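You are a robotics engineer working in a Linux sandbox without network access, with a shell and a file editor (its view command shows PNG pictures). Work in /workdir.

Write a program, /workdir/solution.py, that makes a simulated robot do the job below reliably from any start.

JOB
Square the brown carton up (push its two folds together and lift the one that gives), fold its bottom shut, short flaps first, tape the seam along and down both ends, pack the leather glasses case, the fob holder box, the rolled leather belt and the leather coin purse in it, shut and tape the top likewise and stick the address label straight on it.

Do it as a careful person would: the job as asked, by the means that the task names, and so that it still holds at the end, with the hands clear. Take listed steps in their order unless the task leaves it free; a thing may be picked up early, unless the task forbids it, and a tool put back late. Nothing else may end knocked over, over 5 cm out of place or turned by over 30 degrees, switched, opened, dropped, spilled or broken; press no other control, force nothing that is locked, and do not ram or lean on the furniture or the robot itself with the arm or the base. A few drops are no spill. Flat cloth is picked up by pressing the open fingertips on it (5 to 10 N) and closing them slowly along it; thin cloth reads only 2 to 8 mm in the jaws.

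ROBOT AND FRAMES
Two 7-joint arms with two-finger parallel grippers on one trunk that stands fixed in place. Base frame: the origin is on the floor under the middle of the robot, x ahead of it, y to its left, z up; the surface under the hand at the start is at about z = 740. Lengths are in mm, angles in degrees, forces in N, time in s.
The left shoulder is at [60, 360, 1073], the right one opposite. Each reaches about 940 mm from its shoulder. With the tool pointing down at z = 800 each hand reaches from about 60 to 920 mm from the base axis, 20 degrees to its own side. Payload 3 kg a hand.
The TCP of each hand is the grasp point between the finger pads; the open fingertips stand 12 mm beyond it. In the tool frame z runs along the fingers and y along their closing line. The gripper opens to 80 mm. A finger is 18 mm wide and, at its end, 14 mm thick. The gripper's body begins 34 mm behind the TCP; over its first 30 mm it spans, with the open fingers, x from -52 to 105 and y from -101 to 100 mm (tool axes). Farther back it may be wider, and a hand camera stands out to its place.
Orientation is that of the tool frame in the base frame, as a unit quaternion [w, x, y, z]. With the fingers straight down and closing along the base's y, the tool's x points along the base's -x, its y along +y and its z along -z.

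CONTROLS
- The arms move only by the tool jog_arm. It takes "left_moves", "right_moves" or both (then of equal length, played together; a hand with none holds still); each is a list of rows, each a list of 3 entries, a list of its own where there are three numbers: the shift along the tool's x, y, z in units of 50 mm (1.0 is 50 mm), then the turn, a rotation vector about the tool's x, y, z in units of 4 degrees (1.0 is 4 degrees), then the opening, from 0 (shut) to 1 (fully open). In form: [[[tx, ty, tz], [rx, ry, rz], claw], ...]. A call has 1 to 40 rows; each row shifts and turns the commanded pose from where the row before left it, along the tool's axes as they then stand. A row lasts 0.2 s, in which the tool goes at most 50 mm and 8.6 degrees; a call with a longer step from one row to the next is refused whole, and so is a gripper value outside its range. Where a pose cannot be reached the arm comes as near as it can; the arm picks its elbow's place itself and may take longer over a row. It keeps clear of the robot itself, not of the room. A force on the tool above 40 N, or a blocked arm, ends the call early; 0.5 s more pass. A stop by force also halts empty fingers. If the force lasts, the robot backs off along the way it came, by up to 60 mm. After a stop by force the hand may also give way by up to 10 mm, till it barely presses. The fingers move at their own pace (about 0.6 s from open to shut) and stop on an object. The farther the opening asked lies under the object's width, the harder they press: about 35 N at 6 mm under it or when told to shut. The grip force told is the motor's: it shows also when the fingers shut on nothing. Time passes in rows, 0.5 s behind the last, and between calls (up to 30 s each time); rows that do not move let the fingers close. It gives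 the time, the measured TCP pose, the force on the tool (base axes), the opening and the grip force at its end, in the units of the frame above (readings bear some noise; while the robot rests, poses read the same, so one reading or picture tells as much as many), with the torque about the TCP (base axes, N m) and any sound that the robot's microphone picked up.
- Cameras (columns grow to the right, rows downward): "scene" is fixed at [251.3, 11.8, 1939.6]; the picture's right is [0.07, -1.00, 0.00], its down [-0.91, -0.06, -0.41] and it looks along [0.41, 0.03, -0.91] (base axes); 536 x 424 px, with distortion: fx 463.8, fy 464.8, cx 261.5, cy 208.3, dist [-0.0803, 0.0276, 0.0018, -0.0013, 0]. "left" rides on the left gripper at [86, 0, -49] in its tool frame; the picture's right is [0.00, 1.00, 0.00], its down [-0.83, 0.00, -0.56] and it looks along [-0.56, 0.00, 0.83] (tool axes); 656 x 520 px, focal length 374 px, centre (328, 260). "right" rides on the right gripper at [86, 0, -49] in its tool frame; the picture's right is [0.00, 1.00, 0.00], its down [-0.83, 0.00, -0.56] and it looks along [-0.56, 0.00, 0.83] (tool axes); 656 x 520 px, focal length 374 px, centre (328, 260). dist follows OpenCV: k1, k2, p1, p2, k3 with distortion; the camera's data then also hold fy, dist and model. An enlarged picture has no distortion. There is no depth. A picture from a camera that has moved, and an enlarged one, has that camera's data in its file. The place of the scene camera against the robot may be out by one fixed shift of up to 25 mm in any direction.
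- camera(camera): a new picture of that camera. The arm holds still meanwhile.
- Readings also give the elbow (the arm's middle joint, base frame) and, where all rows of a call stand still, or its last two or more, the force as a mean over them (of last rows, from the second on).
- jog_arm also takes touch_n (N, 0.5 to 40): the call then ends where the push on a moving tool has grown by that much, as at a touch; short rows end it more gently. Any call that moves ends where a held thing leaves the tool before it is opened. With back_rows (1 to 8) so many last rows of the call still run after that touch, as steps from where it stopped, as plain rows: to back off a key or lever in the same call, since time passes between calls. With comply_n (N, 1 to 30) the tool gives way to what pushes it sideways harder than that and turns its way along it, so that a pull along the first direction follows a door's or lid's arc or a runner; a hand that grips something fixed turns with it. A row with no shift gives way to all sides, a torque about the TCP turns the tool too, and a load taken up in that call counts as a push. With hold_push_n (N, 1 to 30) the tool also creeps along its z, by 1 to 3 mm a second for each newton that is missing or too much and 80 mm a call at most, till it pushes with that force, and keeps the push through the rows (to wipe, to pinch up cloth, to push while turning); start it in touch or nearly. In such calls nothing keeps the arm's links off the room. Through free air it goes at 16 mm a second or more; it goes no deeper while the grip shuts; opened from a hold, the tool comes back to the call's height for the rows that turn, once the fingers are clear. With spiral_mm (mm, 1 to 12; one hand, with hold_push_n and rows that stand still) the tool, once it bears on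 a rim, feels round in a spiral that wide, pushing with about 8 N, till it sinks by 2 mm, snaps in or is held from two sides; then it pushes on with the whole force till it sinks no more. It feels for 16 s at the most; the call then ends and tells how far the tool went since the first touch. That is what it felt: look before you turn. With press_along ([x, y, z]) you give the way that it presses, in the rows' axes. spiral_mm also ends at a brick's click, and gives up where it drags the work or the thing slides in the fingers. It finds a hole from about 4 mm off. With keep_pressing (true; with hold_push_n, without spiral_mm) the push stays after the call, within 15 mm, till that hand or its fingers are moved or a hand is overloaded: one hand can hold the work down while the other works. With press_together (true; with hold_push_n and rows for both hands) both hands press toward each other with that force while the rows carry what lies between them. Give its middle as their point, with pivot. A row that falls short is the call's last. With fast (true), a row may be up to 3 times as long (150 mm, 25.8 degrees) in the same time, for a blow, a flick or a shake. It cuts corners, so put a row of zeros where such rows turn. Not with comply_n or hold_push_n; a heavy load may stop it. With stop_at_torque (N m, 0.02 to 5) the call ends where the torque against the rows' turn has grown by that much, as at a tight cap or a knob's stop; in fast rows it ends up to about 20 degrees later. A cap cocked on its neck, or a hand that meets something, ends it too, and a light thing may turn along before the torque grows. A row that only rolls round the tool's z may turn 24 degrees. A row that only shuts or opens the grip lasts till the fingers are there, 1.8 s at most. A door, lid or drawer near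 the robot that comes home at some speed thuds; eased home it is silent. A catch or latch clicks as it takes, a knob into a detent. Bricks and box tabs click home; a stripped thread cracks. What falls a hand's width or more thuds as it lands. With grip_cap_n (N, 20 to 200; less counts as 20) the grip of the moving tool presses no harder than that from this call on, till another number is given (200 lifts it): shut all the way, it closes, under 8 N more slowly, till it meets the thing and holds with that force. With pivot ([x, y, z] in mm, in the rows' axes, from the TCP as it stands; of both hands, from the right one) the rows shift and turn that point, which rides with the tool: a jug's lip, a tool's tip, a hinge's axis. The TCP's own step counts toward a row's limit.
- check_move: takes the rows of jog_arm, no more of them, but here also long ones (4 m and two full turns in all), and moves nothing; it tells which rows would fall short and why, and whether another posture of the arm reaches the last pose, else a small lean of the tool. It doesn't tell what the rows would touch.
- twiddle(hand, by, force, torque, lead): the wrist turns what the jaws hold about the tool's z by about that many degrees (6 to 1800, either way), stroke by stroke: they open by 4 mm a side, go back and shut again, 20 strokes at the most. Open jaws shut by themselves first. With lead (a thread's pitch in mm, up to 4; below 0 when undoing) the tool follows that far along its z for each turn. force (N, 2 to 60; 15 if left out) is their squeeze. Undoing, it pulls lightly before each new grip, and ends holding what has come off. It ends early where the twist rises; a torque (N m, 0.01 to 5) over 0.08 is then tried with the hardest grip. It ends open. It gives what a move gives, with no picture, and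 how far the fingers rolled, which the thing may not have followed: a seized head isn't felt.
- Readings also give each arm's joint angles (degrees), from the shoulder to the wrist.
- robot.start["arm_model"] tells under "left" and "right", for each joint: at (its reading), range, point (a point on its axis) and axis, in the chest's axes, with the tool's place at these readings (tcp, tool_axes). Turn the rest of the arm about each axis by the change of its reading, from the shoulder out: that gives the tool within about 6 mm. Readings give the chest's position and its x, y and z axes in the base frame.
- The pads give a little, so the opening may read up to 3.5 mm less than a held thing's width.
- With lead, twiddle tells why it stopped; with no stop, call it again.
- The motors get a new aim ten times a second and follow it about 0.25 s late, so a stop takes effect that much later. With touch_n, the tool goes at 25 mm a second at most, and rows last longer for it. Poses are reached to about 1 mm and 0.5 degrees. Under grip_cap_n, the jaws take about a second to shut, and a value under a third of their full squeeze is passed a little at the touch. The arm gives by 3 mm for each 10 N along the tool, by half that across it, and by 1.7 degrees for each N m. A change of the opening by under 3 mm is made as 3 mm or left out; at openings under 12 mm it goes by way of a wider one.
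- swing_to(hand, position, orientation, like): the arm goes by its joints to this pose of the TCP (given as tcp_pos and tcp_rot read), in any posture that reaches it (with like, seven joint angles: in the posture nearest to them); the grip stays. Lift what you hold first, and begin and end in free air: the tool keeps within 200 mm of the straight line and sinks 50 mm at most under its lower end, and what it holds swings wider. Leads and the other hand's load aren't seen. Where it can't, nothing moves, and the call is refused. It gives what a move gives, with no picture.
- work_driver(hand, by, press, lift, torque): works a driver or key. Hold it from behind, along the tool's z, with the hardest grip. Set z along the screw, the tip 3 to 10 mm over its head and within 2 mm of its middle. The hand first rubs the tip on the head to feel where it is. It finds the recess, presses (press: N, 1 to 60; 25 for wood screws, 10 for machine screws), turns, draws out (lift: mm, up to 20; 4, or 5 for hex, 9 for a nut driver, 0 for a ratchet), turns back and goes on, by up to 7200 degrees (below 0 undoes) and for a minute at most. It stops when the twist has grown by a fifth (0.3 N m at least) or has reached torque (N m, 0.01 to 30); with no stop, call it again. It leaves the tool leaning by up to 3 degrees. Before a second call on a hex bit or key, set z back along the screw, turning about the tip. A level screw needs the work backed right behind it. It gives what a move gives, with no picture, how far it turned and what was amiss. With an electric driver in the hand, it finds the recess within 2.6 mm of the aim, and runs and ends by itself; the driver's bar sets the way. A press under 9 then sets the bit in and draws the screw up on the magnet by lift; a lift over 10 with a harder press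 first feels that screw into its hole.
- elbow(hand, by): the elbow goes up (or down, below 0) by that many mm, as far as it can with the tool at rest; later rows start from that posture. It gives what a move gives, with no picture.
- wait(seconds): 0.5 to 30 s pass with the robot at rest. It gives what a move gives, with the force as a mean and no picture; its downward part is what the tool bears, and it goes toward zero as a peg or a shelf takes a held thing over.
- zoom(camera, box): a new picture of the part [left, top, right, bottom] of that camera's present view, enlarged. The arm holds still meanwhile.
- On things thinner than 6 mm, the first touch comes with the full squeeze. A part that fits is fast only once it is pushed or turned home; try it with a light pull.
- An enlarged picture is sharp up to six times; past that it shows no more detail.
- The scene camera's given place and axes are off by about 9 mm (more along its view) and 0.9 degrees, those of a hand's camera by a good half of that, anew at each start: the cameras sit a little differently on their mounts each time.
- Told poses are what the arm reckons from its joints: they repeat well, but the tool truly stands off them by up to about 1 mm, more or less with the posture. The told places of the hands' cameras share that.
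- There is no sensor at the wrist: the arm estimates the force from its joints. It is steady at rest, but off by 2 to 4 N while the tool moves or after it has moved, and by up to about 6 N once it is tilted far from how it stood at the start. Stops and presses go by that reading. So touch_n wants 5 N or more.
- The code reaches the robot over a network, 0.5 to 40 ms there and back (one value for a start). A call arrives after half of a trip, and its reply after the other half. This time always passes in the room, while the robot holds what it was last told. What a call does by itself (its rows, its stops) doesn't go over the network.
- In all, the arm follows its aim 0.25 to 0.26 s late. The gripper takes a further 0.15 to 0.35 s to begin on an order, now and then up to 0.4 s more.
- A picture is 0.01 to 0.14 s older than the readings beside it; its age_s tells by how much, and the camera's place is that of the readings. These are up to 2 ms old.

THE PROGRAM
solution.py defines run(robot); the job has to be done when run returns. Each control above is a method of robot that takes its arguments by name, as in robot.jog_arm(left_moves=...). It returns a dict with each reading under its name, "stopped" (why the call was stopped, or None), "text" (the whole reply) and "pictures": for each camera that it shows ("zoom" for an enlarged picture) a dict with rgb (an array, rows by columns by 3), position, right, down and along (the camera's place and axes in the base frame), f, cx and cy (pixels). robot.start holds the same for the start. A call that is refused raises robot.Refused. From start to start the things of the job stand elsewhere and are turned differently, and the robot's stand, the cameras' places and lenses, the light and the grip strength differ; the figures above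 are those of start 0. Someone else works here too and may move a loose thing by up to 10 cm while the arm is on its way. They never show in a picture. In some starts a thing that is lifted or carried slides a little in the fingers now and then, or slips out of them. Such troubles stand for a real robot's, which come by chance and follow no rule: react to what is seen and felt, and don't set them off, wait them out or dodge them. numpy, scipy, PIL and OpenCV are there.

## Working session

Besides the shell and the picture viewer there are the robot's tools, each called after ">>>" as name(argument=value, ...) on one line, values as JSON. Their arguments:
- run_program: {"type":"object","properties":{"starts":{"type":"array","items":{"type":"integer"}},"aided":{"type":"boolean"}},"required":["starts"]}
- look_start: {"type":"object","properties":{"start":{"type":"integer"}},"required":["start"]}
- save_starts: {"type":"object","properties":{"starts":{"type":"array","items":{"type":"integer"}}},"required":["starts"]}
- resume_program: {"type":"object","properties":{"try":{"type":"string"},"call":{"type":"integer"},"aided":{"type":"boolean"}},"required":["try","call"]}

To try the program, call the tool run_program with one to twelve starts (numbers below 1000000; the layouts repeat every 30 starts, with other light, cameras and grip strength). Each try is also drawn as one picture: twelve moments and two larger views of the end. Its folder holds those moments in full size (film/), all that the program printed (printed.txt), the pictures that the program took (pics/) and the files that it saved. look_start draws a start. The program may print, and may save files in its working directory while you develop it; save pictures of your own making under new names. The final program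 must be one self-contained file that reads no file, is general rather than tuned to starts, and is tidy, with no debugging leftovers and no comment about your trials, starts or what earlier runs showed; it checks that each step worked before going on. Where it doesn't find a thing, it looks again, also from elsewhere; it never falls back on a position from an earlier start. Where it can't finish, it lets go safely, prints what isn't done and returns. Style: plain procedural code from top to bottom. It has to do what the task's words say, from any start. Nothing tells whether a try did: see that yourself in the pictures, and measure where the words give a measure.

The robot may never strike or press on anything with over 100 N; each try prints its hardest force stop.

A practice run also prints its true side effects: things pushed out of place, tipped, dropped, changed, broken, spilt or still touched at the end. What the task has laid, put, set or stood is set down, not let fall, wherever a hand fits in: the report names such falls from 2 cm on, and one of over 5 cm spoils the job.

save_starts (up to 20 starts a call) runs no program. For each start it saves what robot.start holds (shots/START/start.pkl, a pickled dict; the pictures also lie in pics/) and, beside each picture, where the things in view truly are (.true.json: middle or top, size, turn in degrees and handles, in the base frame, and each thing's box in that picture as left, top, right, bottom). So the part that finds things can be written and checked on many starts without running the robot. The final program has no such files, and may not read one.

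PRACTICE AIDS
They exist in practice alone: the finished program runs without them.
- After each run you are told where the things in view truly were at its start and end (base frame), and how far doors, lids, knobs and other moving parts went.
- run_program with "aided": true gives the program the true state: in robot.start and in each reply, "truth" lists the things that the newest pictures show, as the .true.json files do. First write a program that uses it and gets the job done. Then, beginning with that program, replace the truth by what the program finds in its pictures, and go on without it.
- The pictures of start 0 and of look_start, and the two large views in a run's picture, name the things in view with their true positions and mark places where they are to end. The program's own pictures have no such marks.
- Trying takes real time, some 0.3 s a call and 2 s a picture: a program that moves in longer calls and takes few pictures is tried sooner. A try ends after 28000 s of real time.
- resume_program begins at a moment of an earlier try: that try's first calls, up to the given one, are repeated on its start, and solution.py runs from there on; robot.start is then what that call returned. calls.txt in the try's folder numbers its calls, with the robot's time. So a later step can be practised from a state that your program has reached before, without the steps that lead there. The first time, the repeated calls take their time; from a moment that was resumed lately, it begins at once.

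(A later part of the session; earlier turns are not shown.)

>>> run_program(starts=[1,3,5,8,10,13,17,19,22,24,26,28], aided=true)

```text
start 1: the program ran to its end; ended at 1325 s after 548 calls; force stops 0; side effects: none; picture: runs/136_start1/film.png
truly, at the start (base frame, mm): brown carton middle [688.0, 81.0, 742.0], turned -68.0 degrees; leather glasses case middle [832.0, 339.0, 761.0], turned -87.0 degrees; brown carton inside top [649.0, 65.0, 813.0], turned -68.0 degrees; fob holder box middle [738.0, 329.0, 763.0], turned -80.0 degrees; rolled leather belt middle [638.0, 369.0, 760.0], turned 126.0 degrees; leather coin purse middle [651.0, 270.0, 757.0], turned 4.0 degrees; address label middle [783.0, -413.0, 815.0], turned -104.0 degrees; brown carton back bottom flap middle [662.0, -80.0, 751.0], turned to 0.0 degrees (shut 90.0, open 0.0); brown carton right bottom flap middle [676.0, -107.0, 744.0], turned to -0.0 degrees (shut 90.0, open 0.0); brown carton front bottom flap middle [610.0, 50.0, 742.0], turned to 0.0 degrees (shut 90.0, open 0.0); red tape gun middle [732.0, -253.0, 769.0], turned 2.0 degrees; brown carton back wall middle [739.0, -50.0, 751.0], turned to 178.0 degrees (shut 90.0, open 0.0); brown carton left bottom flap middle [603.0, 79.0, 748.0], turned to 0.0 degrees (shut 90.0, open 0.0); order board middle [738.0, 329.0, 743.0], turned -84.0 degrees; brown carton left wall middle [677.0, 109.0, 748.0], turned to 2.0 degrees (shut 90.0, open 0.0); brown carton back top flap middle [817.0, -19.0, 751.0], turned to 0.0 degrees (shut 90.0, open 0.0)
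truly, at the end (base frame, mm): brown carton middle [645.0, 33.0, 790.0], turned 0.0 degrees; address label middle [655.0, -9.0, 840.0], turned -89.0 degrees; order board middle [738.0, 329.0, 743.0], turned -84.0 degrees; label feeder middle [808.0, -419.0, 777.0], turned -104.0 degrees; red tape gun middle [735.0, -253.0, 769.0], turned 3.0 degrees; brown carton back wall middle [653.0, -111.0, 790.0], turned to 92.7 degrees (shut 90.0, open 0.0); brown carton back top flap middle [653.0, -75.0, 838.0], turned to 90.2 degrees (shut 90.0, open 0.0)
truly, parts that move: brown carton back bottom flap turns from 90 (shut) to 0 (open) degrees: 0 at the start, -6.3 to 90.4 on the way, 90 at the end; brown carton right bottom flap turns from 90 (shut) to 0 (open) degrees: -0 at the start, -0 to 117 on the way, 89.7 at the end; brown carton front bottom flap turns from 90 (shut) to 0 (open) degrees: 0 at the start, -4.4 to 90.3 on the way, 90 at the end; brown carton back wall turns from 90 (shut) to 0 (open) degrees: 178 at the start, 45 to 178 on the way, 92.7 at the end; brown carton left bottom flap turns from 90 (shut) to 0 (open) degrees: 0 at the start, 0 to 118.7 on the way, 89.7 at the end; brown carton left wall turns from 90 (shut) to 0 (open) degrees: 2 at the start, 2 to 135 on the way, 87.3 at the end; brown carton back top flap turns from 90 (shut) to 0 (open) degrees: 0 at the start, -114.8 to 90.3 on the way, 90.2 at the end; brown carton left top flap turns from 90 (shut) to 0 (open) degrees: 0 at the start, -0.2 to 107.5 on the way, 89.9 at the end
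While trying to tape the bottom: the held thing left the tool
While trying to tape the bottom: stopped in row 12 (right hand): the held thing left the tool; the commanded pose is now the measured one
The carton is packed, taped and labelled.

start 3: the program ran to its end; ended at 1365 s after 615 calls; force stops 1, the hardest at 40 N; side effects: order label is still touched; picture: runs/136_start3/film.png
truly, at the start (base frame, mm): brown carton middle [689.0, 90.0, 742.0], turned -87.0 degrees; leather glasses case middle [827.0, 321.0, 761.0], turned -96.0 degrees; brown carton inside top [647.0, 88.0, 813.0], turned -87.0 degrees; fob holder box middle [732.0, 326.0, 763.0], turned -89.0 degrees; rolled leather belt middle [639.0, 380.0, 760.0], turned 117.0 degrees; leather coin purse middle [637.0, 280.0, 757.0], turned -5.0 degrees; address label middle [771.0, -415.0, 815.0], turned -105.0 degrees; brown carton back bottom flap middle [613.0, -54.0, 751.0], turned to 0.0 degrees (shut 90.0, open 0.0); brown carton back wall middle [697.0, -49.0, 751.0], turned to 178.0 degrees (shut 90.0, open 0.0); red tape gun middle [739.0, -256.0, 769.0], turned -5.0 degrees; brown carton front bottom flap middle [605.0, 85.0, 742.0], turned to 0.0 degrees (shut 90.0, open 0.0); brown carton back top flap middle [781.0, -45.0, 751.0], turned to 0.0 degrees (shut 90.0, open 0.0); brown carton left bottom flap middle [607.0, 116.0, 748.0], turned to 0.0 degrees (shut 90.0, open 0.0); order board middle [732.0, 326.0, 743.0], turned -93.0 degrees; brown carton left wall middle [687.0, 120.0, 748.0], turned to 2.0 degrees (shut 90.0, open 0.0); label feeder middle [796.0, -422.0, 777.0], turned -105.0 degrees
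truly, at the end (base frame, mm): brown carton middle [639.0, 31.0, 790.0], turned 0.0 degrees; address label middle [489.0, -420.0, 992.0], turned 0.0 degrees; order board middle [732.0, 326.0, 743.0], turned -93.0 degrees; label feeder middle [796.0, -422.0, 777.0], turned -105.0 degrees; red tape gun middle [742.0, -257.0, 769.0], turned -5.0 degrees; brown carton back wall middle [646.0, -112.0, 790.0], turned to 92.7 degrees (shut 90.0, open 0.0); brown carton back top flap middle [646.0, -77.0, 838.0], turned to 90.3 degrees (shut 90.0, open 0.0); brown carton left top flap middle [576.0, -39.0, 834.0], turned to 90.0 degrees (shut 90.0, open 0.0)
truly, parts that move: brown carton back bottom flap turns from 90 (shut) to 0 (open) degrees: 0 at the start, -7.2 to 90.3 on the way, 90 at the end; brown carton back wall turns from 90 (shut) to 0 (open) degrees: 178 at the start, 45 to 178 on the way, 92.7 at the end; brown carton front bottom flap turns from 90 (shut) to 0 (open) degrees: 0 at the start, -4.8 to 90.3 on the way, 90 at the end; brown carton back top flap turns from 90 (shut) to 0 (open) degrees: 0 at the start, -114.6 to 90.3 on the way, 90.3 at the end; brown carton left bottom flap turns from 90 (shut) to 0 (open) degrees: 0 at the start, 0 to 119.2 on the way, 89.7 at the end; brown carton left wall turns from 90 (shut) to 0 (open) degrees: 2 at the start, 2 to 135 on the way, 87.3 at the end; brown carton left top flap turns from 90 (shut) to 0 (open) degrees: 0 at the start, -0.2 to 107.5 on the way, 90 at the end; brown carton front top flap turns from 90 (shut) to 0 (open) degrees: 0 at the start, -114.2 to 90.3 on the way, 90.3 at the end
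While trying to tape the top: the held thing left the tool
While trying to peel the label: stopped in row 3 (right hand): the force on the tool passed its limit at 40 N (the readings are from after the stop); the commanded pose is now the measured one
While trying to peel the label: the label was not found
While trying to peel the label: the label was not found
While trying to peel the label: the label was not found
While trying to peel the label: the label was not found
While trying to peel the label: the label was not found
While trying to peel the label: the label was not found
While trying to peel the label: the label was not found
Not done: peel the label; stick the label on; see that the tape gun is back

start 5: the program ran to its end; ended at 1282 s after 534 calls; force stops 0; side effects: none; picture: runs/136_start5/film.png
truly, at the start (base frame, mm): brown carton middle [736.0, 91.0, 742.0], turned -99.0 degrees; leather glasses case middle [825.0, 335.0, 761.0], turned -93.0 degrees; brown carton inside top [694.0, 98.0, 813.0], turned -99.0 degrees; fob holder box middle [730.0, 335.0, 763.0], turned -86.0 degrees; rolled leather belt middle [635.0, 385.0, 760.0], turned 120.0 degrees; leather coin purse middle [638.0, 285.0, 757.0], turned -2.0 degrees; address label middle [808.0, -418.0, 815.0], turned -68.0 degrees; brown carton back bottom flap middle [631.0, -34.0, 751.0], turned to 0.0 degrees (shut 90.0, open 0.0); brown carton right bottom flap middle [630.0, -64.0, 744.0], turned to -0.0 degrees (shut 90.0, open 0.0); brown carton back wall middle [713.0, -47.0, 751.0], turned to 178.0 degrees (shut 90.0, open 0.0); brown carton front bottom flap middle [653.0, 105.0, 742.0], turned to 0.0 degrees (shut 90.0, open 0.0); red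 tape gun middle [707.0, -242.0, 769.0], turned -3.0 degrees; brown carton left bottom flap middle [662.0, 134.0, 748.0], turned to 0.0 degrees (shut 90.0, open 0.0); brown carton back top flap middle [796.0, -60.0, 751.0], turned to 0.0 degrees (shut 90.0, open 0.0); brown carton left wall middle [740.0, 121.0, 748.0], turned to 2.0 degrees (shut 90.0, open 0.0); brown carton front top flap middle [818.0, 78.0, 742.0], turned to 0.0 degrees (shut 90.0, open 0.0)
truly, at the end (base frame, mm): brown carton middle [641.0, 38.0, 790.0], turned 0.0 degrees; address label middle [643.0, -6.0, 840.0], turned -90.0 degrees; order board middle [730.0, 335.0, 743.0], turned -90.0 degrees; red tape gun middle [709.0, -243.0, 769.0], turned -3.0 degrees; brown carton back wall middle [647.0, -106.0, 790.0], turned to 92.7 degrees (shut 90.0, open 0.0); brown carton back top flap middle [647.0, -70.0, 838.0], turned to 90.2 degrees (shut 90.0, open 0.0); label feeder middle [832.0, -408.0, 777.0], turned -68.0 degrees
truly, parts that move: brown carton back bottom flap turns from 90 (shut) to 0 (open) degrees: 0 at the start, -6.9 to 90.3 on the way, 90 at the end; brown carton right bottom flap turns from 90 (shut) to 0 (open) degrees: -0 at the start, -0 to 117.5 on the way, 89.7 at the end; brown carton back wall turns from 90 (shut) to 0 (open) degrees: 178 at the start, 45 to 178 on the way, 92.7 at the end; brown carton front bottom flap turns from 90 (shut) to 0 (open) degrees: 0 at the start, -5.7 to 90.3 on the way, 90 at the end; brown carton left bottom flap turns from 90 (shut) to 0 (open) degrees: 0 at the start, 0 to 119.6 on the way, 89.7 at the end; brown carton back top flap turns from 90 (shut) to 0 (open) degrees: 0 at the start, -116 to 90.3 on the way, 90.2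 at the end; brown carton left wall turns from 90 (shut) to 0 (open) degrees: 2 at the start, 2 to 135 on the way, 87.3 at the end; brown carton front top flap turns from 90 (shut) to 0 (open) degrees: 0 at the start, -114.2 to 90.3 on the way, 90.3 at the end
While trying to tape the top: the held thing left the tool
The carton is packed, taped and labelled.

start 8: the program ran to its end; ended at 1148 s after 468 calls; force stops 0; side effects: none; picture: runs/136_start8/film.png
truly, at the start (base frame, mm): brown carton middle [746.0, 74.0, 742.0], turned -105.0 degrees; leather glasses case middle [813.0, 312.0, 761.0], turned -92.0 degrees; brown carton inside top [706.0, 85.0, 813.0], turned -105.0 degrees; fob holder box middle [718.0, 310.0, 763.0], turned -85.0 degrees; rolled leather belt middle [623.0, 359.0, 760.0], turned 121.0 degrees; leather coin purse middle [627.0, 259.0, 757.0], turned -1.0 degrees; address label middle [732.0, -425.0, 815.0], turned -78.0 degrees; brown carton back bottom flap middle [629.0, -38.0, 751.0], turned to 0.0 degrees (shut 90.0, open 0.0); brown carton right bottom flap middle [624.0, -68.0, 744.0], turned to -0.0 degrees (shut 90.0, open 0.0); brown carton back wall middle [709.0, -61.0, 751.0], turned to 178.0 degrees (shut 90.0, open 0.0); order board middle [718.0, 310.0, 743.0], turned -89.0 degrees; brown carton front bottom flap middle [666.0, 96.0, 742.0], turned to 0.0 degrees (shut 90.0, open 0.0); brown carton left bottom flap middle [677.0, 124.0, 748.0], turned to 0.0 degrees (shut 90.0, open 0.0); red tape gun middle [729.0, -243.0, 769.0], turned -5.0 degrees; brown carton back top flap middle [790.0, -83.0, 751.0], turned to 0.0 degrees (shut 90.0, open 0.0); brown carton left wall middle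 [754.0, 103.0, 748.0], turned to 2.0 degrees (shut 90.0, open 0.0)
truly, at the end (base frame, mm): brown carton middle [647.0, 34.0, 790.0], turned 1.0 degrees; address label middle [667.0, -8.0, 840.0], turned -88.0 degrees; label feeder middle [758.0, -420.0, 777.0], turned -78.0 degrees; order board middle [718.0, 310.0, 743.0], turned -89.0 degrees; red tape gun middle [730.0, -243.0, 769.0], turned -5.0 degrees; brown carton back wall middle [656.0, -110.0, 790.0], turned to 92.7 degrees (shut 90.0, open 0.0); brown carton back top flap middle [655.0, -74.0, 838.0], turned to 90.2 degrees (shut 90.0, open 0.0)
truly, parts that move: brown carton back bottom flap turns from 90 (shut) to 0 (open) degrees: 0 at the start, -6.9 to 90.3 on the way, 90 at the end; brown carton right bottom flap turns from 90 (shut) to 0 (open) degrees: -0 at the start, -0 to 117.5 on the way, 89.7 at the end; brown carton back wall turns from 90 (shut) to 0 (open) degrees: 178 at the start, 45 to 178 on the way, 92.7 at the end; brown carton front bottom flap turns from 90 (shut) to 0 (open) degrees: 0 at the start, -5.8 to 90.3 on the way, 90 at the end; brown carton left bottom flap turns from 90 (shut) to 0 (open) degrees: 0 at the start, 0 to 118.6 on the way, 89.7 at the end; brown carton back top flap turns from 90 (shut) to 0 (open) degrees: 0 at the start, -114.9 to 90.3 on the way, 90.2 at the end; brown carton left wall turns from 90 (shut) to 0 (open) degrees: 2 at the start, 2 to 135 on the way, 87.3 at the end; brown carton left top flap turns from 90 (shut) to 0 (open) degrees: 0 at the start, -0.1 to 107.5 on the way, 89.9 at the end
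While trying to tape the bottom: the held thing left the tool
The carton is packed, taped and labelled.

start 10: the program ran to its end; ended at 1369 s after 588 calls; force stops 0; side effects: none; picture: runs/136_start10/film.png
truly, at the start (base frame, mm): brown carton middle [686.0, 79.0, 742.0], turned -73.0 degrees; leather glasses case middle [831.0, 347.0, 761.0], turned -91.0 degrees; brown carton inside top [645.0, 67.0, 813.0], turned -73.0 degrees; fob holder box middle [736.0, 343.0, 763.0], turned -84.0 degrees; rolled leather belt middle [639.0, 390.0, 760.0], turned 122.0 degrees; leather coin purse middle [647.0, 290.0, 757.0], turned 0.0 degrees; address label middle [734.0, -407.0, 815.0], turned -94.0 degrees; brown carton back bottom flap middle [647.0, -79.0, 751.0], turned to 0.0 degrees (shut 90.0, open 0.0); red tape gun middle [715.0, -243.0, 769.0], turned -5.0 degrees; brown carton back wall middle [727.0, -54.0, 751.0], turned to 178.0 degrees (shut 90.0, open 0.0); brown carton front bottom flap middle [606.0, 54.0, 742.0], turned to 0.0 degrees (shut 90.0, open 0.0); brown carton left bottom flap middle [600.0, 84.0, 748.0], turned to 0.0 degrees (shut 90.0, open 0.0); order board middle [736.0, 343.0, 743.0], turned -88.0 degrees; brown carton back top flap middle [807.0, -29.0, 751.0], turned to 0.0 degrees (shut 90.0, open 0.0); brown carton left wall middle [677.0, 108.0, 748.0], turned to 2.0 degrees (shut 90.0, open 0.0); label feeder middle [760.0, -409.0, 777.0], turned -94.0 degrees
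truly, at the end (base frame, mm): brown carton middle [647.0, 35.0, 790.0], turned 0.0 degrees; address label middle [664.0, -6.0, 840.0], turned -90.0 degrees; label feeder middle [760.0, -409.0, 777.0], turned -94.0 degrees; order board middle [736.0, 343.0, 743.0], turned -88.0 degrees; red tape gun middle [718.0, -244.0, 769.0], turned -6.0 degrees; brown carton back wall middle [653.0, -108.0, 790.0], turned to 92.7 degrees (shut 90.0, open 0.0); brown carton back top flap middle [653.0, -73.0, 838.0], turned to 90.3 degrees (shut 90.0, open 0.0)
truly, parts that move: brown carton back bottom flap turns from 90 (shut) to 0 (open) degrees: 0 at the start, -6.8 to 90.3 on the way, 90 at the end; brown carton back wall turns from 90 (shut) to 0 (open) degrees: 178 at the start, 45 to 178 on the way, 92.7 at the end; brown carton front bottom flap turns from 90 (shut) to 0 (open) degrees: 0 at the start, -6.4 to 90.3 on the way, 90 at the end; brown carton left bottom flap turns from 90 (shut) to 0 (open) degrees: 0 at the start, 0 to 118.4 on the way, 89.7 at the end; brown carton back top flap turns from 90 (shut) to 0 (open) degrees: 0 at the start, -112.6 to 90.3 on the way, 90.3 at the end; brown carton left wall turns from 90 (shut) to 0 (open) degrees: 2 at the start, 2 to 135 on the way, 87.3 at the end; brown carton left top flap turns from 90 (shut) to 0 (open) degrees: 0 at the start, -0.1 to 107.5 on the way, 89.9 at the end; brown carton front top flap turns from 90 (shut) to 0 (open) degrees: 0 at the start, -115.1 to 90.3 on the way, 90.3 at the end
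While trying to tape the bottom: the held thing left the tool
While trying to pack the glasses case: stopped in row 6 (left hand): the held thing left the tool; the commanded pose is now the measured one
While trying to stick the label on: stopped (right hand): the held thing left the tool; the commanded pose is now the measured one
The carton is packed, taped and labelled.

start 13: the program ran to its end; ended at 1236 s after 519 calls; force stops 0; side effects: none; picture: runs/136_start13/film.png
truly, at the start (base frame, mm): leather glasses case middle [807.0, 315.0, 761.0], turned -91.0 degrees; brown carton inside top [680.0, 43.0, 813.0], turned -92.0 degrees; fob holder box middle [712.0, 312.0, 763.0], turned -84.0 degrees; rolled leather belt middle [616.0, 360.0, 760.0], turned 122.0 degrees; leather coin purse middle [622.0, 260.0, 757.0], turned 0.0 degrees; address label middle [773.0, -423.0, 815.0], turned -100.0 degrees; brown carton back bottom flap middle [633.0, -96.0, 751.0], turned to 0.0 degrees (shut 90.0, open 0.0); brown carton back wall middle [717.0, -99.0, 751.0], turned to 178.0 degrees (shut 90.0, open 0.0); red tape gun middle [741.0, -277.0, 769.0], turned -1.0 degrees; brown carton back top flap middle [801.0, -102.0, 751.0], turned to 0.0 degrees (shut 90.0, open 0.0); brown carton front bottom flap middle [638.0, 44.0, 742.0], turned to 0.0 degrees (shut 90.0, open 0.0); brown carton left bottom flap middle [643.0, 74.0, 748.0], turned to 0.0 degrees (shut 90.0, open 0.0); brown carton left wall middle [723.0, 71.0, 748.0], turned to 2.0 degrees (shut 90.0, open 0.0); label feeder middle [798.0, -427.0, 777.0], turned -100.0 degrees; brown carton front top flap middle [806.0, 38.0, 742.0], turned to 0.0 degrees (shut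 90.0, open 0.0); brown carton left top flap middle [803.0, 68.0, 748.0], turned to 0.0 degrees (shut 90.0, open 0.0)
truly, at the end (base frame, mm): brown carton middle [650.0, 33.0, 790.0], turned 0.0 degrees; address label middle [667.0, -17.0, 840.0], turned -92.0 degrees; order board middle [712.0, 312.0, 743.0], turned -88.0 degrees; label feeder middle [798.0, -427.0, 777.0], turned -100.0 degrees; red tape gun middle [742.0, -278.0, 769.0], turned -2.0 degrees; brown carton back wall middle [656.0, -111.0, 790.0], turned to 92.6 degrees (shut 90.0, open 0.0); brown carton back top flap middle [656.0, -75.0, 838.0], turned to 90.2 degrees (shut 90.0, open 0.0)
truly, parts that move: brown carton back bottom flap turns from 90 (shut) to 0 (open) degrees: 0 at the start, -6.7 to 90.3 on the way, 90 at the end; brown carton back wall turns from 90 (shut) to 0 (open) degrees: 178 at the start, 45 to 178 on the way, 92.6 at the end; brown carton back top flap turns from 90 (shut) to 0 (open) degrees: 0 at the start, -115.2 to 90.3 on the way, 90.2 at the end; brown carton front bottom flap turns from 90 (shut) to 0 (open) degrees: 0 at the start, -4.5 to 90.3 on the way, 90 at the end; brown carton left bottom flap turns from 90 (shut) to 0 (open) degrees: 0 at the start, 0 to 120.8 on the way, 89.7 at the end; brown carton left wall turns from 90 (shut) to 0 (open) degrees: 2 at the start, 2 to 135 on the way, 87.4 at the end; brown carton front top flap turns from 90 (shut) to 0 (open) degrees: 0 at the start, -113.2 to 90.3 on the way, 90.3 at the end; brown carton left top flap turns from 90 (shut) to 0 (open) degrees: 0 at the start, -0.1 to 107.5 on the way, 89.9 at the end
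While trying to tape the bottom: the held thing left the tool
The carton is packed, taped and labelled.

start 17: the program ran to its end; ended at 1141 s after 468 calls; force stops 0; side effects: none; picture: runs/136_start17/film.png
truly, at the start (base frame, mm): brown carton middle [730.0, 102.0, 742.0], turned -107.0 degrees; leather glasses case middle [825.0, 349.0, 761.0], turned -92.0 degrees; brown carton inside top [689.0, 114.0, 813.0], turned -107.0 degrees; fob holder box middle [730.0, 347.0, 763.0], turned -85.0 degrees; rolled leather belt middle [634.0, 395.0, 760.0], turned 121.0 degrees; leather coin purse middle [639.0, 295.0, 757.0], turned -1.0 degrees; address label middle [753.0, -390.0, 815.0], turned -95.0 degrees; order board middle [730.0, 347.0, 743.0], turned -89.0 degrees; brown carton back bottom flap middle [609.0, -8.0, 751.0], turned to 0.0 degrees (shut 90.0, open 0.0); brown carton left bottom flap middle [662.0, 154.0, 748.0], turned to 0.0 degrees (shut 90.0, open 0.0); brown carton back wall middle [690.0, -32.0, 751.0], turned to 178.0 degrees (shut 90.0, open 0.0); brown carton front bottom flap middle [649.0, 126.0, 742.0], turned to 0.0 degrees (shut 90.0, open 0.0); brown carton left wall middle [738.0, 131.0, 748.0], turned to 2.0 degrees (shut 90.0, open 0.0); brown carton back top flap middle [770.0, -56.0, 751.0], turned to 0.0 degrees (shut 90.0, open 0.0); red tape gun middle [740.0, -250.0, 769.0], turned 0.0 degrees; brown carton left top flap middle [815.0, 108.0, 748.0], turned to 0.0 degrees (shut 90.0, open 0.0)
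truly, at the end (base frame, mm): brown carton middle [639.0, 32.0, 790.0], turned 0.0 degrees; address label middle [648.0, -8.0, 840.0], turned -90.0 degrees; order board middle [730.0, 347.0, 743.0], turned -89.0 degrees; label feeder middle [779.0, -397.0, 777.0], turned -95.0 degrees; red tape gun middle [712.0, -238.0, 769.0], turned 7.0 degrees; brown carton back wall middle [646.0, -112.0, 790.0], turned to 92.7 degrees (shut 90.0, open 0.0); brown carton back top flap middle [646.0, -76.0, 838.0], turned to 90.2 degrees (shut 90.0, open 0.0); brown carton left top flap middle [576.0, -39.0, 834.0], turned to 89.9 degrees (shut 90.0, open 0.0)
truly, parts that move: brown carton back bottom flap turns from 90 (shut) to 0 (open) degrees: 0 at the start, -6.8 to 90.3 on the way, 90 at the end; brown carton left bottom flap turns from 90 (shut) to 0 (open) degrees: 0 at the start, 0 to 121.8 on the way, 89.7 at the end; brown carton back wall turns from 90 (shut) to 0 (open) degrees: 178 at the start, 45 to 178 on the way, 92.7 at the end; brown carton front bottom flap turns from 90 (shut) to 0 (open) degrees: 0 at the start, -4.8 to 90.3 on the way, 90 at the end; brown carton left wall turns from 90 (shut) to 0 (open) degrees: 2 at the start, 2 to 135 on the way, 87.3 at the end; brown carton back top flap turns from 90 (shut) to 0 (open) degrees: 0 at the start, -114.2 to 90.3 on the way, 90.2 at the end; brown carton left top flap turns from 90 (shut) to 0 (open) degrees: 0 at the start, -0.1 to 107.4 on the way, 89.9 at the end; brown carton front top flap turns from 90 (shut) to 0 (open) degrees: 0 at the start, -113.9 to 90.3 on the way, 90.3 at the end
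While trying to tape the top: stopped (right hand): the held thing left the tool; the commanded pose is now the measured one
The carton is packed, taped and labelled.

start 19: the program ran to its end; ended at 643 s after 306 calls; force stops 0; side effects: tape gun on the floor; picture: runs/136_start19/film.png
truly, at the start (base frame, mm): brown carton middle [728.0, 50.0, 742.0], turned -124.0 degrees; leather glasses case middle [834.0, 346.0, 761.0], turned -93.0 degrees; brown carton inside top [693.0, 73.0, 813.0], turned -124.0 degrees; fob holder box middle [739.0, 346.0, 763.0], turned -86.0 degrees; rolled leather belt middle [644.0, 395.0, 760.0], turned 120.0 degrees; leather coin purse middle [647.0, 295.0, 757.0], turned -2.0 degrees; address label middle [797.0, -409.0, 815.0], turned -80.0 degrees; brown carton right bottom flap middle [567.0, -47.0, 744.0], turned to -0.0 degrees (shut 90.0, open 0.0); brown carton back bottom flap middle [580.0, -20.0, 751.0], turned to 0.0 degrees (shut 90.0, open 0.0); brown carton right wall middle [633.0, -92.0, 744.0], turned to 2.0 degrees (shut 90.0, open 0.0); order board middle [739.0, 346.0, 743.0], turned -90.0 degrees; brown carton back wall middle [650.0, -67.0, 751.0], turned to 178.0 degrees (shut 90.0, open 0.0)
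truly, at the end (base frame, mm): brown carton middle [654.0, 45.0, 859.0], turned 177.0 degrees; leather glasses case middle [834.0, 346.0, 761.0], turned -93.0 degrees; brown carton inside top [650.0, -26.0, 901.0], turned 177.0 degrees; fob holder box middle [739.0, 346.0, 763.0], turned -86.0 degrees; rolled leather belt middle [644.0, 395.0, 760.0], turned 120.0 degrees; leather coin purse middle [647.0, 295.0, 757.0], turned -2.0 degrees; address label middle [797.0, -409.0, 815.0], turned -80.0 degrees; brown carton back wall middle [641.0, -98.0, 859.0], turned to 92.4 degrees (shut 90.0, open 0.0); order board middle [739.0, 346.0, 743.0], turned -90.0 degrees; brown carton back bottom flap middle [643.0, -62.0, 907.0], turned to 90.3 degrees (shut 90.0, open 0.0); brown carton right bottom flap middle [581.0, -24.0, 903.0], turned to 89.9 degrees (shut 90.0, open 0.0); label feeder middle [823.0, -405.0, 777.0], turned -80.0 degrees; brown carton right wall middle [546.0, -21.0, 859.0], turned to 87.6 degrees (shut 90.0, open 0.0)
truly, parts that move: brown carton right bottom flap turns from 90 (shut) to 0 (open) degrees: -0 at the start, -0 to 117.4 on the way, 89.9 at the end; brown carton back bottom flap turns from 90 (shut) to 0 (open) degrees: 0 at the start, -6.6 to 90.3 on the way, 90.3 at the end; brown carton right wall turns from 90 (shut) to 0 (open) degrees: 2 at the start, 2 to 135 on the way, 87.6 at the end; brown carton back wall turns from 90 (shut) to 0 (open) degrees: 178 at the start, 45 to 178 on the way, 92.4 at the end; brown carton left bottom flap turns from 90 (shut) to 0 (open) degrees: 0 at the start, 0 to 119.4 on the way, 89.9 at the end; brown carton front bottom flap turns from 90 (shut) to 0 (open) degrees: 0 at the start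, -6 to 90.3 on the way, 90.3 at the end; brown carton left wall turns from 90 (shut) to 0 (open) degrees: 2 at the start, 2 to 135 on the way, 87.6 at the end; brown carton left top flap turns from 90 (shut) to 0 (open) degrees: 0 at the start, 0 to 0 on the way, 0 at the end
While trying to tape the bottom: the held thing left the tool
While trying to tape the bottom: the tape gun was missed
While trying to tape the bottom: the tape gun was not found
While trying to tape the bottom: the tape gun was not found
While trying to tape the bottom: the tape gun was not found
While trying to tape the bottom: the tape gun was not found
While trying to tape the bottom: the tape gun was not found
While trying to tape the bottom: the tape gun was not found
Not done: tape the bottom; turn the carton over; pack the glasses case; pack the fob holder box; pack the belt; pack the coin purse; fold the top shut; tape the top; peel the label; stick the label on; see that the tape gun is back

start 22: the program ran to its end; ended at 1403 s after 658 calls; force stops 0; side effects: tape gun on the floor; picture: runs/136_start22/film.png
truly, at the start (base frame, mm): brown carton middle [676.0, 96.0, 742.0], turned -91.0 degrees; leather glasses case middle [831.0, 332.0, 761.0], turned -93.0 degrees; brown carton inside top [634.0, 97.0, 813.0], turned -91.0 degrees; fob holder box middle [736.0, 332.0, 763.0], turned -86.0 degrees; rolled leather belt middle [641.0, 383.0, 760.0], turned 120.0 degrees; leather coin purse middle [644.0, 282.0, 757.0], turned -2.0 degrees; address label middle [772.0, -407.0, 815.0], turned -75.0 degrees; red tape gun middle [740.0, -250.0, 769.0], turned 0.0 degrees; brown carton right wall middle [672.0, -74.0, 744.0], turned to 2.0 degrees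 (shut 90.0, open 0.0); brown carton back wall middle [672.0, -44.0, 751.0], turned to 178.0 degrees (shut 90.0, open 0.0); brown carton right top flap middle [752.0, -75.0, 744.0], turned to -0.0 degrees (shut 90.0, open 0.0); brown carton right bottom flap middle [592.0, -72.0, 744.0], turned to -0.0 degrees (shut 90.0, open 0.0); brown carton back top flap middle [756.0, -45.0, 751.0], turned to 0.0 degrees (shut 90.0, open 0.0); brown carton back bottom flap middle [589.0, -42.0, 751.0], turned to 0.0 degrees (shut 90.0, open 0.0); label feeder middle [798.0, -401.0, 777.0], turned -75.0 degrees; order board middle [736.0, 332.0, 743.0], turned -90.0 degrees
truly, at the end (base frame, mm): brown carton middle [642.0, 38.0, 790.0], turned 0.0 degrees; address label middle [652.0, -6.0, 840.0], turned -90.0 degrees; order board middle [736.0, 332.0, 743.0], turned -90.0 degrees; label feeder middle [798.0, -401.0, 777.0], turned -75.0 degrees; brown carton back wall middle [648.0, -106.0, 790.0], turned to 92.7 degrees (shut 90.0, open 0.0); brown carton back top flap middle [648.0, -70.0, 838.0], turned to 90.2 degrees (shut 90.0, open 0.0)
truly, parts that move: brown carton right wall turns from 90 (shut) to 0 (open) degrees: 2 at the start, 2 to 135 on the way, 87.3 at the end; brown carton back wall turns from 90 (shut) to 0 (open) degrees: 178 at the start, 45 to 178 on the way, 92.7 at the end; brown carton right top flap turns from 90 (shut) to 0 (open) degrees: -0 at the start, -1.5 to 94.4 on the way, 89.9 at the end; brown carton right bottom flap turns from 90 (shut) to 0 (open) degrees: -0 at the start, -0 to 116.4 on the way, 89.7 at the end; brown carton back top flap turns from 90 (shut) to 0 (open) degrees: 0 at the start, -114.3 to 90.3 on the way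, 90.2 at the end; brown carton back bottom flap turns from 90 (shut) to 0 (open) degrees: 0 at the start, -6.8 to 90.3 on the way, 90 at the end; brown carton front top flap turns from 90 (shut) to 0 (open) degrees: 0 at the start, -112.9 to 90.3 on the way, 90.2 at the end; brown carton left bottom flap turns from 90 (shut) to 0 (open) degrees: 0 at the start, 0 to 119.6 on the way, 89.7 at the end
While trying to tape the top: the held thing left the tool
While trying to tape the top: the tape gun was not found
While trying to tape the top: the tape gun was not found
While trying to tape the top: the tape gun was not found
While trying to tape the top: the tape gun was not found
While trying to see that the tape gun is back: the tape gun was not found
While trying to see that the tape gun is back: the tape gun was not found
While trying to see that the tape gun is back: the tape gun was not found
While trying to see that the tape gun is back: the tape gun was not found
While trying to see that the tape gun is back: the tape gun was not found
While trying to see that the tape gun is back: the tape gun was not found
While trying to see that the tape gun is back: the tape gun was not found
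While trying to see that the tape gun is back: the tape gun was not found
Not done: see that the tape gun is back

start 24: the program ran to its end; ended at 1493 s after 644 calls; force stops 2, the hardest at 41 N; side effects: none; picture: runs/136_start24/film.png
truly, at the start (base frame, mm): brown carton middle [714.0, 42.0, 742.0], turned -91.0 degrees; leather glasses case middle [832.0, 328.0, 761.0], turned -91.0 degrees; brown carton inside top [672.0, 43.0, 813.0], turned -91.0 degrees; fob holder box middle [737.0, 325.0, 763.0], turned -84.0 degrees; rolled leather belt middle [641.0, 372.0, 760.0], turned 122.0 degrees; leather coin purse middle [647.0, 273.0, 757.0], turned 0.0 degrees; address label middle [784.0, -415.0, 815.0], turned -109.0 degrees; brown carton back bottom flap middle [628.0, -96.0, 751.0], turned to 0.0 degrees (shut 90.0, open 0.0); brown carton back wall middle [711.0, -98.0, 751.0], turned to 178.0 degrees (shut 90.0, open 0.0); red tape gun middle [713.0, -261.0, 769.0], turned -2.0 degrees; brown carton back top flap middle [795.0, -100.0, 751.0], turned to 0.0 degrees (shut 90.0, open 0.0); brown carton front bottom flap middle [631.0, 44.0, 742.0], turned to 0.0 degrees (shut 90.0, open 0.0); brown carton left bottom flap middle [635.0, 74.0, 748.0], turned to 0.0 degrees (shut 90.0, open 0.0); brown carton left wall middle [715.0, 72.0, 748.0], turned to 2.0 degrees (shut 90.0, open 0.0); brown carton front top flap middle [798.0, 40.0, 742.0], turned to 0.0 degrees (shut 90.0, open 0.0); brown carton left top flap middle [795.0, 70.0, 748.0], turned to 0.0 degrees (shut 90.0, open 0.0)
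truly, at the end (base frame, mm): brown carton middle [641.0, 34.0, 790.0], turned 0.0 degrees; address label middle [648.0, -9.0, 840.0], turned -90.0 degrees; order board middle [737.0, 325.0, 743.0], turned -88.0 degrees; red tape gun middle [713.0, -261.0, 769.0], turned -1.0 degrees; brown carton back wall middle [647.0, -109.0, 790.0], turned to 92.7 degrees (shut 90.0, open 0.0); label feeder middle [819.0, -440.0, 777.0], turned -107.0 degrees; brown carton back top flap middle [647.0, -74.0, 838.0], turned to 90.2 degrees (shut 90.0, open 0.0)
truly, parts that move: brown carton back bottom flap turns from 90 (shut) to 0 (open) degrees: 0 at the start, -7 to 90.3 on the way, 90 at the end; brown carton back wall turns from 90 (shut) to 0 (open) degrees: 178 at the start, 45 to 178 on the way, 92.7 at the end; brown carton back top flap turns from 90 (shut) to 0 (open) degrees: 0 at the start, -113.5 to 90.3 on the way, 90.2 at the end; brown carton front bottom flap turns from 90 (shut) to 0 (open) degrees: 0 at the start, -5.5 to 90.3 on the way, 90 at the end; brown carton left bottom flap turns from 90 (shut) to 0 (open) degrees: 0 at the start, 0 to 117.9 on the way, 89.7 at the end; brown carton left wall turns from 90 (shut) to 0 (open) degrees: 2 at the start, 2 to 135 on the way, 87.3 at the end; brown carton front top flap turns from 90 (shut) to 0 (open) degrees: 0 at the start, -113.1 to 90.3 on the way, 90.3 at the end; brown carton left top flap turns from 90 (shut) to 0 (open) degrees: 0 at the start, -0.2 to 106.9 on the way, 89.9 at the end
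While trying to tape the bottom: the held thing left the tool
While trying to tape the bottom: stopped in row 11 (right hand): the force on the tool passed its limit at 41 N (the readings are from after the stop); the commanded pose is now the measured one
While trying to tape the top: stopped in row 11 (right hand): the force on the tool passed its limit at 40 N (the readings are from after the stop); the commanded pose is now the measured one
While trying to tape the top: the held thing left the tool
The carton is packed, taped and labelled.

start 26: the program ran to its end; ended at 1222 s after 493 calls; force stops 1, the hardest at 40 N; side effects: none; picture: runs/136_start26/film.png
truly, at the start (base frame, mm): brown carton middle [751.0, 62.0, 742.0], turned -97.0 degrees; leather glasses case middle [830.0, 328.0, 761.0], turned -96.0 degrees; brown carton inside top [709.0, 67.0, 813.0], turned -97.0 degrees; fob holder box middle [735.0, 332.0, 763.0], turned -89.0 degrees; rolled leather belt middle [642.0, 386.0, 760.0], turned 117.0 degrees; leather coin purse middle [641.0, 286.0, 757.0], turned -5.0 degrees; address label middle [772.0, -394.0, 815.0], turned -88.0 degrees; brown carton right bottom flap middle [651.0, -97.0, 744.0], turned to -0.0 degrees (shut 90.0, open 0.0); brown carton back bottom flap middle [651.0, -67.0, 751.0], turned to 0.0 degrees (shut 90.0, open 0.0); red tape gun middle [740.0, -250.0, 769.0], turned 0.0 degrees; brown carton back wall middle [734.0, -77.0, 751.0], turned to 178.0 degrees (shut 90.0, open 0.0); brown carton back top flap middle [817.0, -87.0, 751.0], turned to 0.0 degrees (shut 90.0, open 0.0); brown carton front bottom flap middle [667.0, 72.0, 742.0], turned to 0.0 degrees (shut 90.0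, open 0.0); label feeder middle [798.0, -393.0, 777.0], turned -88.0 degrees; order board middle [735.0, 332.0, 743.0], turned -93.0 degrees; brown carton left bottom flap middle [675.0, 102.0, 748.0], turned to 0.0 degrees (shut 90.0, open 0.0)
truly, at the end (base frame, mm): brown carton middle [639.0, 32.0, 790.0], turned 0.0 degrees; address label middle [645.0, -13.0, 840.0], turned -90.0 degrees; order board middle [735.0, 332.0, 743.0], turned -93.0 degrees; label feeder middle [798.0, -393.0, 777.0], turned -88.0 degrees; brown carton back wall middle [646.0, -112.0, 790.0], turned to 92.7 degrees (shut 90.0, open 0.0); brown carton back top flap middle [646.0, -76.0, 838.0], turned to 90.2 degrees (shut 90.0, open 0.0); red tape gun middle [743.0, -251.0, 769.0], turned 0.0 degrees; brown carton left top flap middle [576.0, -39.0, 834.0], turned to 89.9 degrees (shut 90.0, open 0.0)
truly, parts that move: brown carton right bottom flap turns from 90 (shut) to 0 (open) degrees: -0 at the start, -0 to 117.1 on the way, 89.7 at the end; brown carton back bottom flap turns from 90 (shut) to 0 (open) degrees: 0 at the start, -6.8 to 90.3 on the way, 90 at the end; brown carton back wall turns from 90 (shut) to 0 (open) degrees: 178 at the start, 45 to 178 on the way, 92.7 at the end; brown carton back top flap turns from 90 (shut) to 0 (open) degrees: 0 at the start, -114.1 to 90.3 on the way, 90.2 at the end; brown carton front bottom flap turns from 90 (shut) to 0 (open) degrees: 0 at the start, -3.8 to 90.3 on the way, 90 at the end; brown carton left bottom flap turns from 90 (shut) to 0 (open) degrees: 0 at the start, 0 to 118.7 on the way, 89.7 at the end; brown carton left wall turns from 90 (shut) to 0 (open) degrees: 2 at the start, 2 to 135 on the way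, 87.3 at the end; brown carton left top flap turns from 90 (shut) to 0 (open) degrees: 0 at the start, 0 to 107.4 on the way, 89.9 at the end
While trying to open the carton and stand it on end: stopped in row 6 (right hand): the force on the tool passed its limit at 40 N (the readings are from after the stop); the commanded pose is now the measured one
While trying to tape the top: the held thing left the tool
The carton is packed, taped and labelled.

start 28: the program ran to its end; ended at 1049 s after 487 calls; force stops 0; side effects: tape gun on the floor; picture: runs/136_start28/film.png
truly, at the start (base frame, mm): brown carton middle [730.0, 90.0, 742.0], turned -90.0 degrees; leather glasses case middle [825.0, 335.0, 761.0], turned -93.0 degrees; brown carton inside top [688.0, 90.0, 813.0], turned -90.0 degrees; fob holder box middle [730.0, 335.0, 763.0], turned -86.0 degrees; rolled leather belt middle [635.0, 385.0, 760.0], turned 120.0 degrees; leather coin purse middle [638.0, 285.0, 757.0], turned -2.0 degrees; address label middle [774.0, -405.0, 815.0], turned -90.0 degrees; brown carton back bottom flap middle [647.0, -50.0, 751.0], turned to 0.0 degrees (shut 90.0, open 0.0); brown carton right bottom flap middle [651.0, -80.0, 744.0], turned to -0.0 degrees (shut 90.0, open 0.0); brown carton front bottom flap middle [647.0, 90.0, 742.0], turned to 0.0 degrees (shut 90.0, open 0.0); brown carton left bottom flap middle [651.0, 120.0, 748.0], turned to 0.0 degrees (shut 90.0, open 0.0); brown carton back wall middle [731.0, -50.0, 751.0], turned to 178.0 degrees (shut 90.0, open 0.0); order board middle [730.0, 335.0, 743.0], turned -90.0 degrees; brown carton left wall middle [730.0, 120.0, 748.0], turned to 2.0 degrees (shut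 90.0, open 0.0); red tape gun middle [740.0, -249.0, 769.0], turned 0.0 degrees; brown carton back top flap middle [814.0, -50.0, 751.0], turned to 0.0 degrees (shut 90.0, open 0.0)
truly, at the end (base frame, mm): brown carton middle [648.0, 35.0, 790.0], turned 0.0 degrees; leather glasses case middle [645.0, -41.0, 762.0], turned 180.0 degrees; fob holder box middle [607.0, -39.0, 794.0], turned 179.0 degrees; leather coin purse middle [693.0, -39.0, 816.0], turned 0.0 degrees; address label middle [774.0, -405.0, 815.0], turned -90.0 degrees; order board middle [730.0, 335.0, 743.0], turned -90.0 degrees; brown carton back top flap middle [654.0, -84.0, 864.0], turned to 43.6 degrees (shut 90.0, open 0.0); label feeder middle [800.0, -405.0, 777.0], turned -90.0 degrees; brown carton back wall middle [653.0, -109.0, 790.0], turned to 92.7 degrees (shut 90.0, open 0.0)
truly, parts that move: brown carton back bottom flap turns from 90 (shut) to 0 (open) degrees: 0 at the start, -6.9 to 90.3 on the way, 90 at the end; brown carton right bottom flap turns from 90 (shut) to 0 (open) degrees: -0 at the start, -0 to 118.2 on the way, 89.7 at the end; brown carton front bottom flap turns from 90 (shut) to 0 (open) degrees: 0 at the start, -5.7 to 90.3 on the way, 90 at the end; brown carton left bottom flap turns from 90 (shut) to 0 (open) degrees: 0 at the start, 0 to 119.1 on the way, 89.7 at the end; brown carton back wall turns from 90 (shut) to 0 (open) degrees: 178 at the start, 45 to 178 on the way, 92.7 at the end; brown carton left wall turns from 90 (shut) to 0 (open) degrees: 2 at the start, 2 to 135 on the way, 87.3 at the end; brown carton back top flap turns from 90 (shut) to 0 (open) degrees: 0 at the start, -114.1 to 90.3 on the way, 43.6 at the end; brown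 carton left top flap turns from 90 (shut) to 0 (open) degrees: 0 at the start, -0.2 to 107.5 on the way, 88.4 at the end
While trying to tape the bottom: the held thing left the tool
While trying to tape the bottom: the tape gun was not found
While trying to tape the top: the tape gun was not found
While trying to tape the top: the tape gun was not found
While trying to tape the top: the tape gun was not found
While trying to tape the top: the tape gun was not found
While trying to tape the top: the tape gun was not found
While trying to tape the top: the tape gun was not found
While trying to tape the top: the tape gun was not found
While trying to tape the top: the tape gun was not found
Not done: tape the top; peel the label; stick the label on; see that the tape gun is back
```

```bash
cd /workdir; for s in 1 3 5 8 10 13 17 19 22 24 26 28; do echo "== $s"; grep -E '^G  ->|^G ----|FAIL|real' runs/136_start$s/log.txt | cut -c1-130 | head -9; done
```

```text
== 1
G ---- drop 167 lay_tape [ 757.9 -219.8  977.1] 0.0 
  FAIL lay_tape:1358 [  -9   40    9   86   63   74 -122] [ 757.9 -219.8  977.1] F [ 0.8 -0.9  0.7]
G  -> nudge 182 [  6.2 -59.7   0. ]
G  -> turn_gun_round 199 
  FAIL turn_gun_round:1223 [  12   16   -7  124  -37    3 -139] [ 711.4 -254.5  994.1] F [0.  1.6 1.3]
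G  -> tip_gun_over 229 
real s 1275 robot s 1325 calls 548
== 3
G ---- drop 339 lay_tape [ 817.  -175.4  976.7] 0.0 
  FAIL lay_tape:1358 [ -10   53   18   67   55   71 -112] [ 817.  -175.4  976.7] F [-0.8 -0.8  1.1]
G  -> nudge 354 [  5.  -59.8   0. ]
G  -> turn_gun_round 371 
  FAIL peel_label:1587 [ 55  59 -57 111 133  24   8] [ 725.5 -405.   844.9] F [-1.7  3.5  4.4]
real s 1362 robot s 1365 calls 615
== 5
G ---- drop 350 lay_tape [ 817. -197.  977.] 0.0 
  FAIL lay_tape:1358 [ -11   53   17   67   55   73 -113] [ 817. -197.  977.] F [ 0.4 -1.9  1.1]
G  -> nudge 365 [  3.6 -59.9   0. ]
G  -> turn_gun_round 382 
real s 1266 robot s 1282 calls 534
== 8
G ---- drop 144 lay_tape [ 813.4  -91.5 1028.4] 22.1 heard: thud
  FAIL lay_tape:1358 [  -3   48   18   70   58   63 -106] [ 813.4  -91.5 1028.4] F [-0.7 -0.5 -0.5]
real s 1131 robot s 1148 calls 468
== 10
G ---- drop 167 lay_tape [ 815.6 -176.1  994.1] 0.0 
  FAIL lay_tape:1358 [  -9   50   17   69   56   71 -112] [ 815.6 -176.1  994.1] F [-3.  -1.9  0. ]
G  -> nudge 182 [  6.5 -59.6   0. ]
G  -> turn_gun_round 199 
G  -> nudge 220 [-25.   0.   0.]
G  -> nudge 233 [-21.7  12.5   0. ]
  FAIL pack:1533 [ -1  54  14  70 -14  57 -75] [805.9 240.7 843. ] F [0.4 0.1 0.4]
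real s 1244 robot s 1369 calls 588
== 13
G ---- drop 144 lay_tape [ 757.9 -220.9  977.3] 0.0 
  FAIL lay_tape:1358 [ -12   40   13   86   61   73 -122] [ 757.9 -220.9  977.3] F [ 2.2  2.3 -0.6]
G  -> nudge 159 [  2.7 -59.9   0. ]
G  -> turn_gun_round 176 
real s 1177 robot s 1236 calls 519
== 17
G  -> nudge 130 [-21.7  12.5   0. ]
G  -> tip_gun_over 376 
real s 1105 robot s 1141 calls 468
== 19
G ---- drop 156 lay_tape [ 462.  -20. 1111.] 0.0 heard: thud, thud
  FAIL lay_tape:1379 [ -21  -23   46  142   97   62 -123] [ 462.  -20. 1111.] F [-1.2  0.6  0. ]
G  -> turn_gun_round 170 
real s 572 robot s 643 calls 306
== 22
G ---- drop 348 lay_tape [446.8 -37.9 999.2] 0.0 heard: thud
  FAIL lay_tape:1379 [ -44  -14   69  147  102   64 -141] [446.8 -37.9 999.2] F [-0.1  2.6 -1.6]
G  -> nudge 493 [-58.9 -11.4  -0. ]
real s 1262 robot s 1403 calls 658
== 24
G ---- drop 207 lower_gun [ 704.4 -250.2 1137. ] 0.0 heard: thud
  FAIL lower_gun:1297 [ -12   20    7   95   63   84 -114] [ 704.4 -250.2 1137. ] F [-2.1 -1.1  1.2]
G  -> nudge 221 [ -61.4 -115.7    0. ]
G  -> nudge 234 [ 50.  -86.6   0. ]
  FAIL nudge:280 [   1   48   -4   86   23   49 -109] [ 766.7 -359.1  811.6] F [-4.2 -0.3  4.4]
G  -> nudge 404 [ 50.  -86.6   0. ]
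  FAIL nudge:280 [   0   48   -4   86   22   49 -108] [ 766.9 -363.6  809.6] F [-6.   0.8  4. ]
G  -> nudge 424 [70.  0.  0.]
G  -> nudge 437 [ 12.5 -21.7   0. ]
== 26
  FAIL push_folds:789 [ 17  40  10 115  15  21 -80] [  9  18   6 126  10  35 -84] [601.1  75.7 756.5] [ 603.  -203.3  885.5] F [0.
G ---- drop 344 lay_tape [ 814.8 -129.5  975.9] 22.7 
  FAIL lay_tape:1358 [  -7   53   20   67   54   67 -111] [ 814.8 -129.5  975.9] F [-2.4  0.5 -0.6]
G  -> nudge 379 [-39.   22.5   0. ]
real s 1200 robot s 1222 calls 493
== 28
G ---- drop 155 lay_tape [ 453.9  -18.5 1089.1] 0.0 heard: thud, thud, thud
  FAIL lay_tape:1379 [   7  -15   23  144   95   51 -127] [ 453.9  -18.5 1089.1] F [-3.5 -0.6  2.1]
real s 933 robot s 1049 calls 487
```

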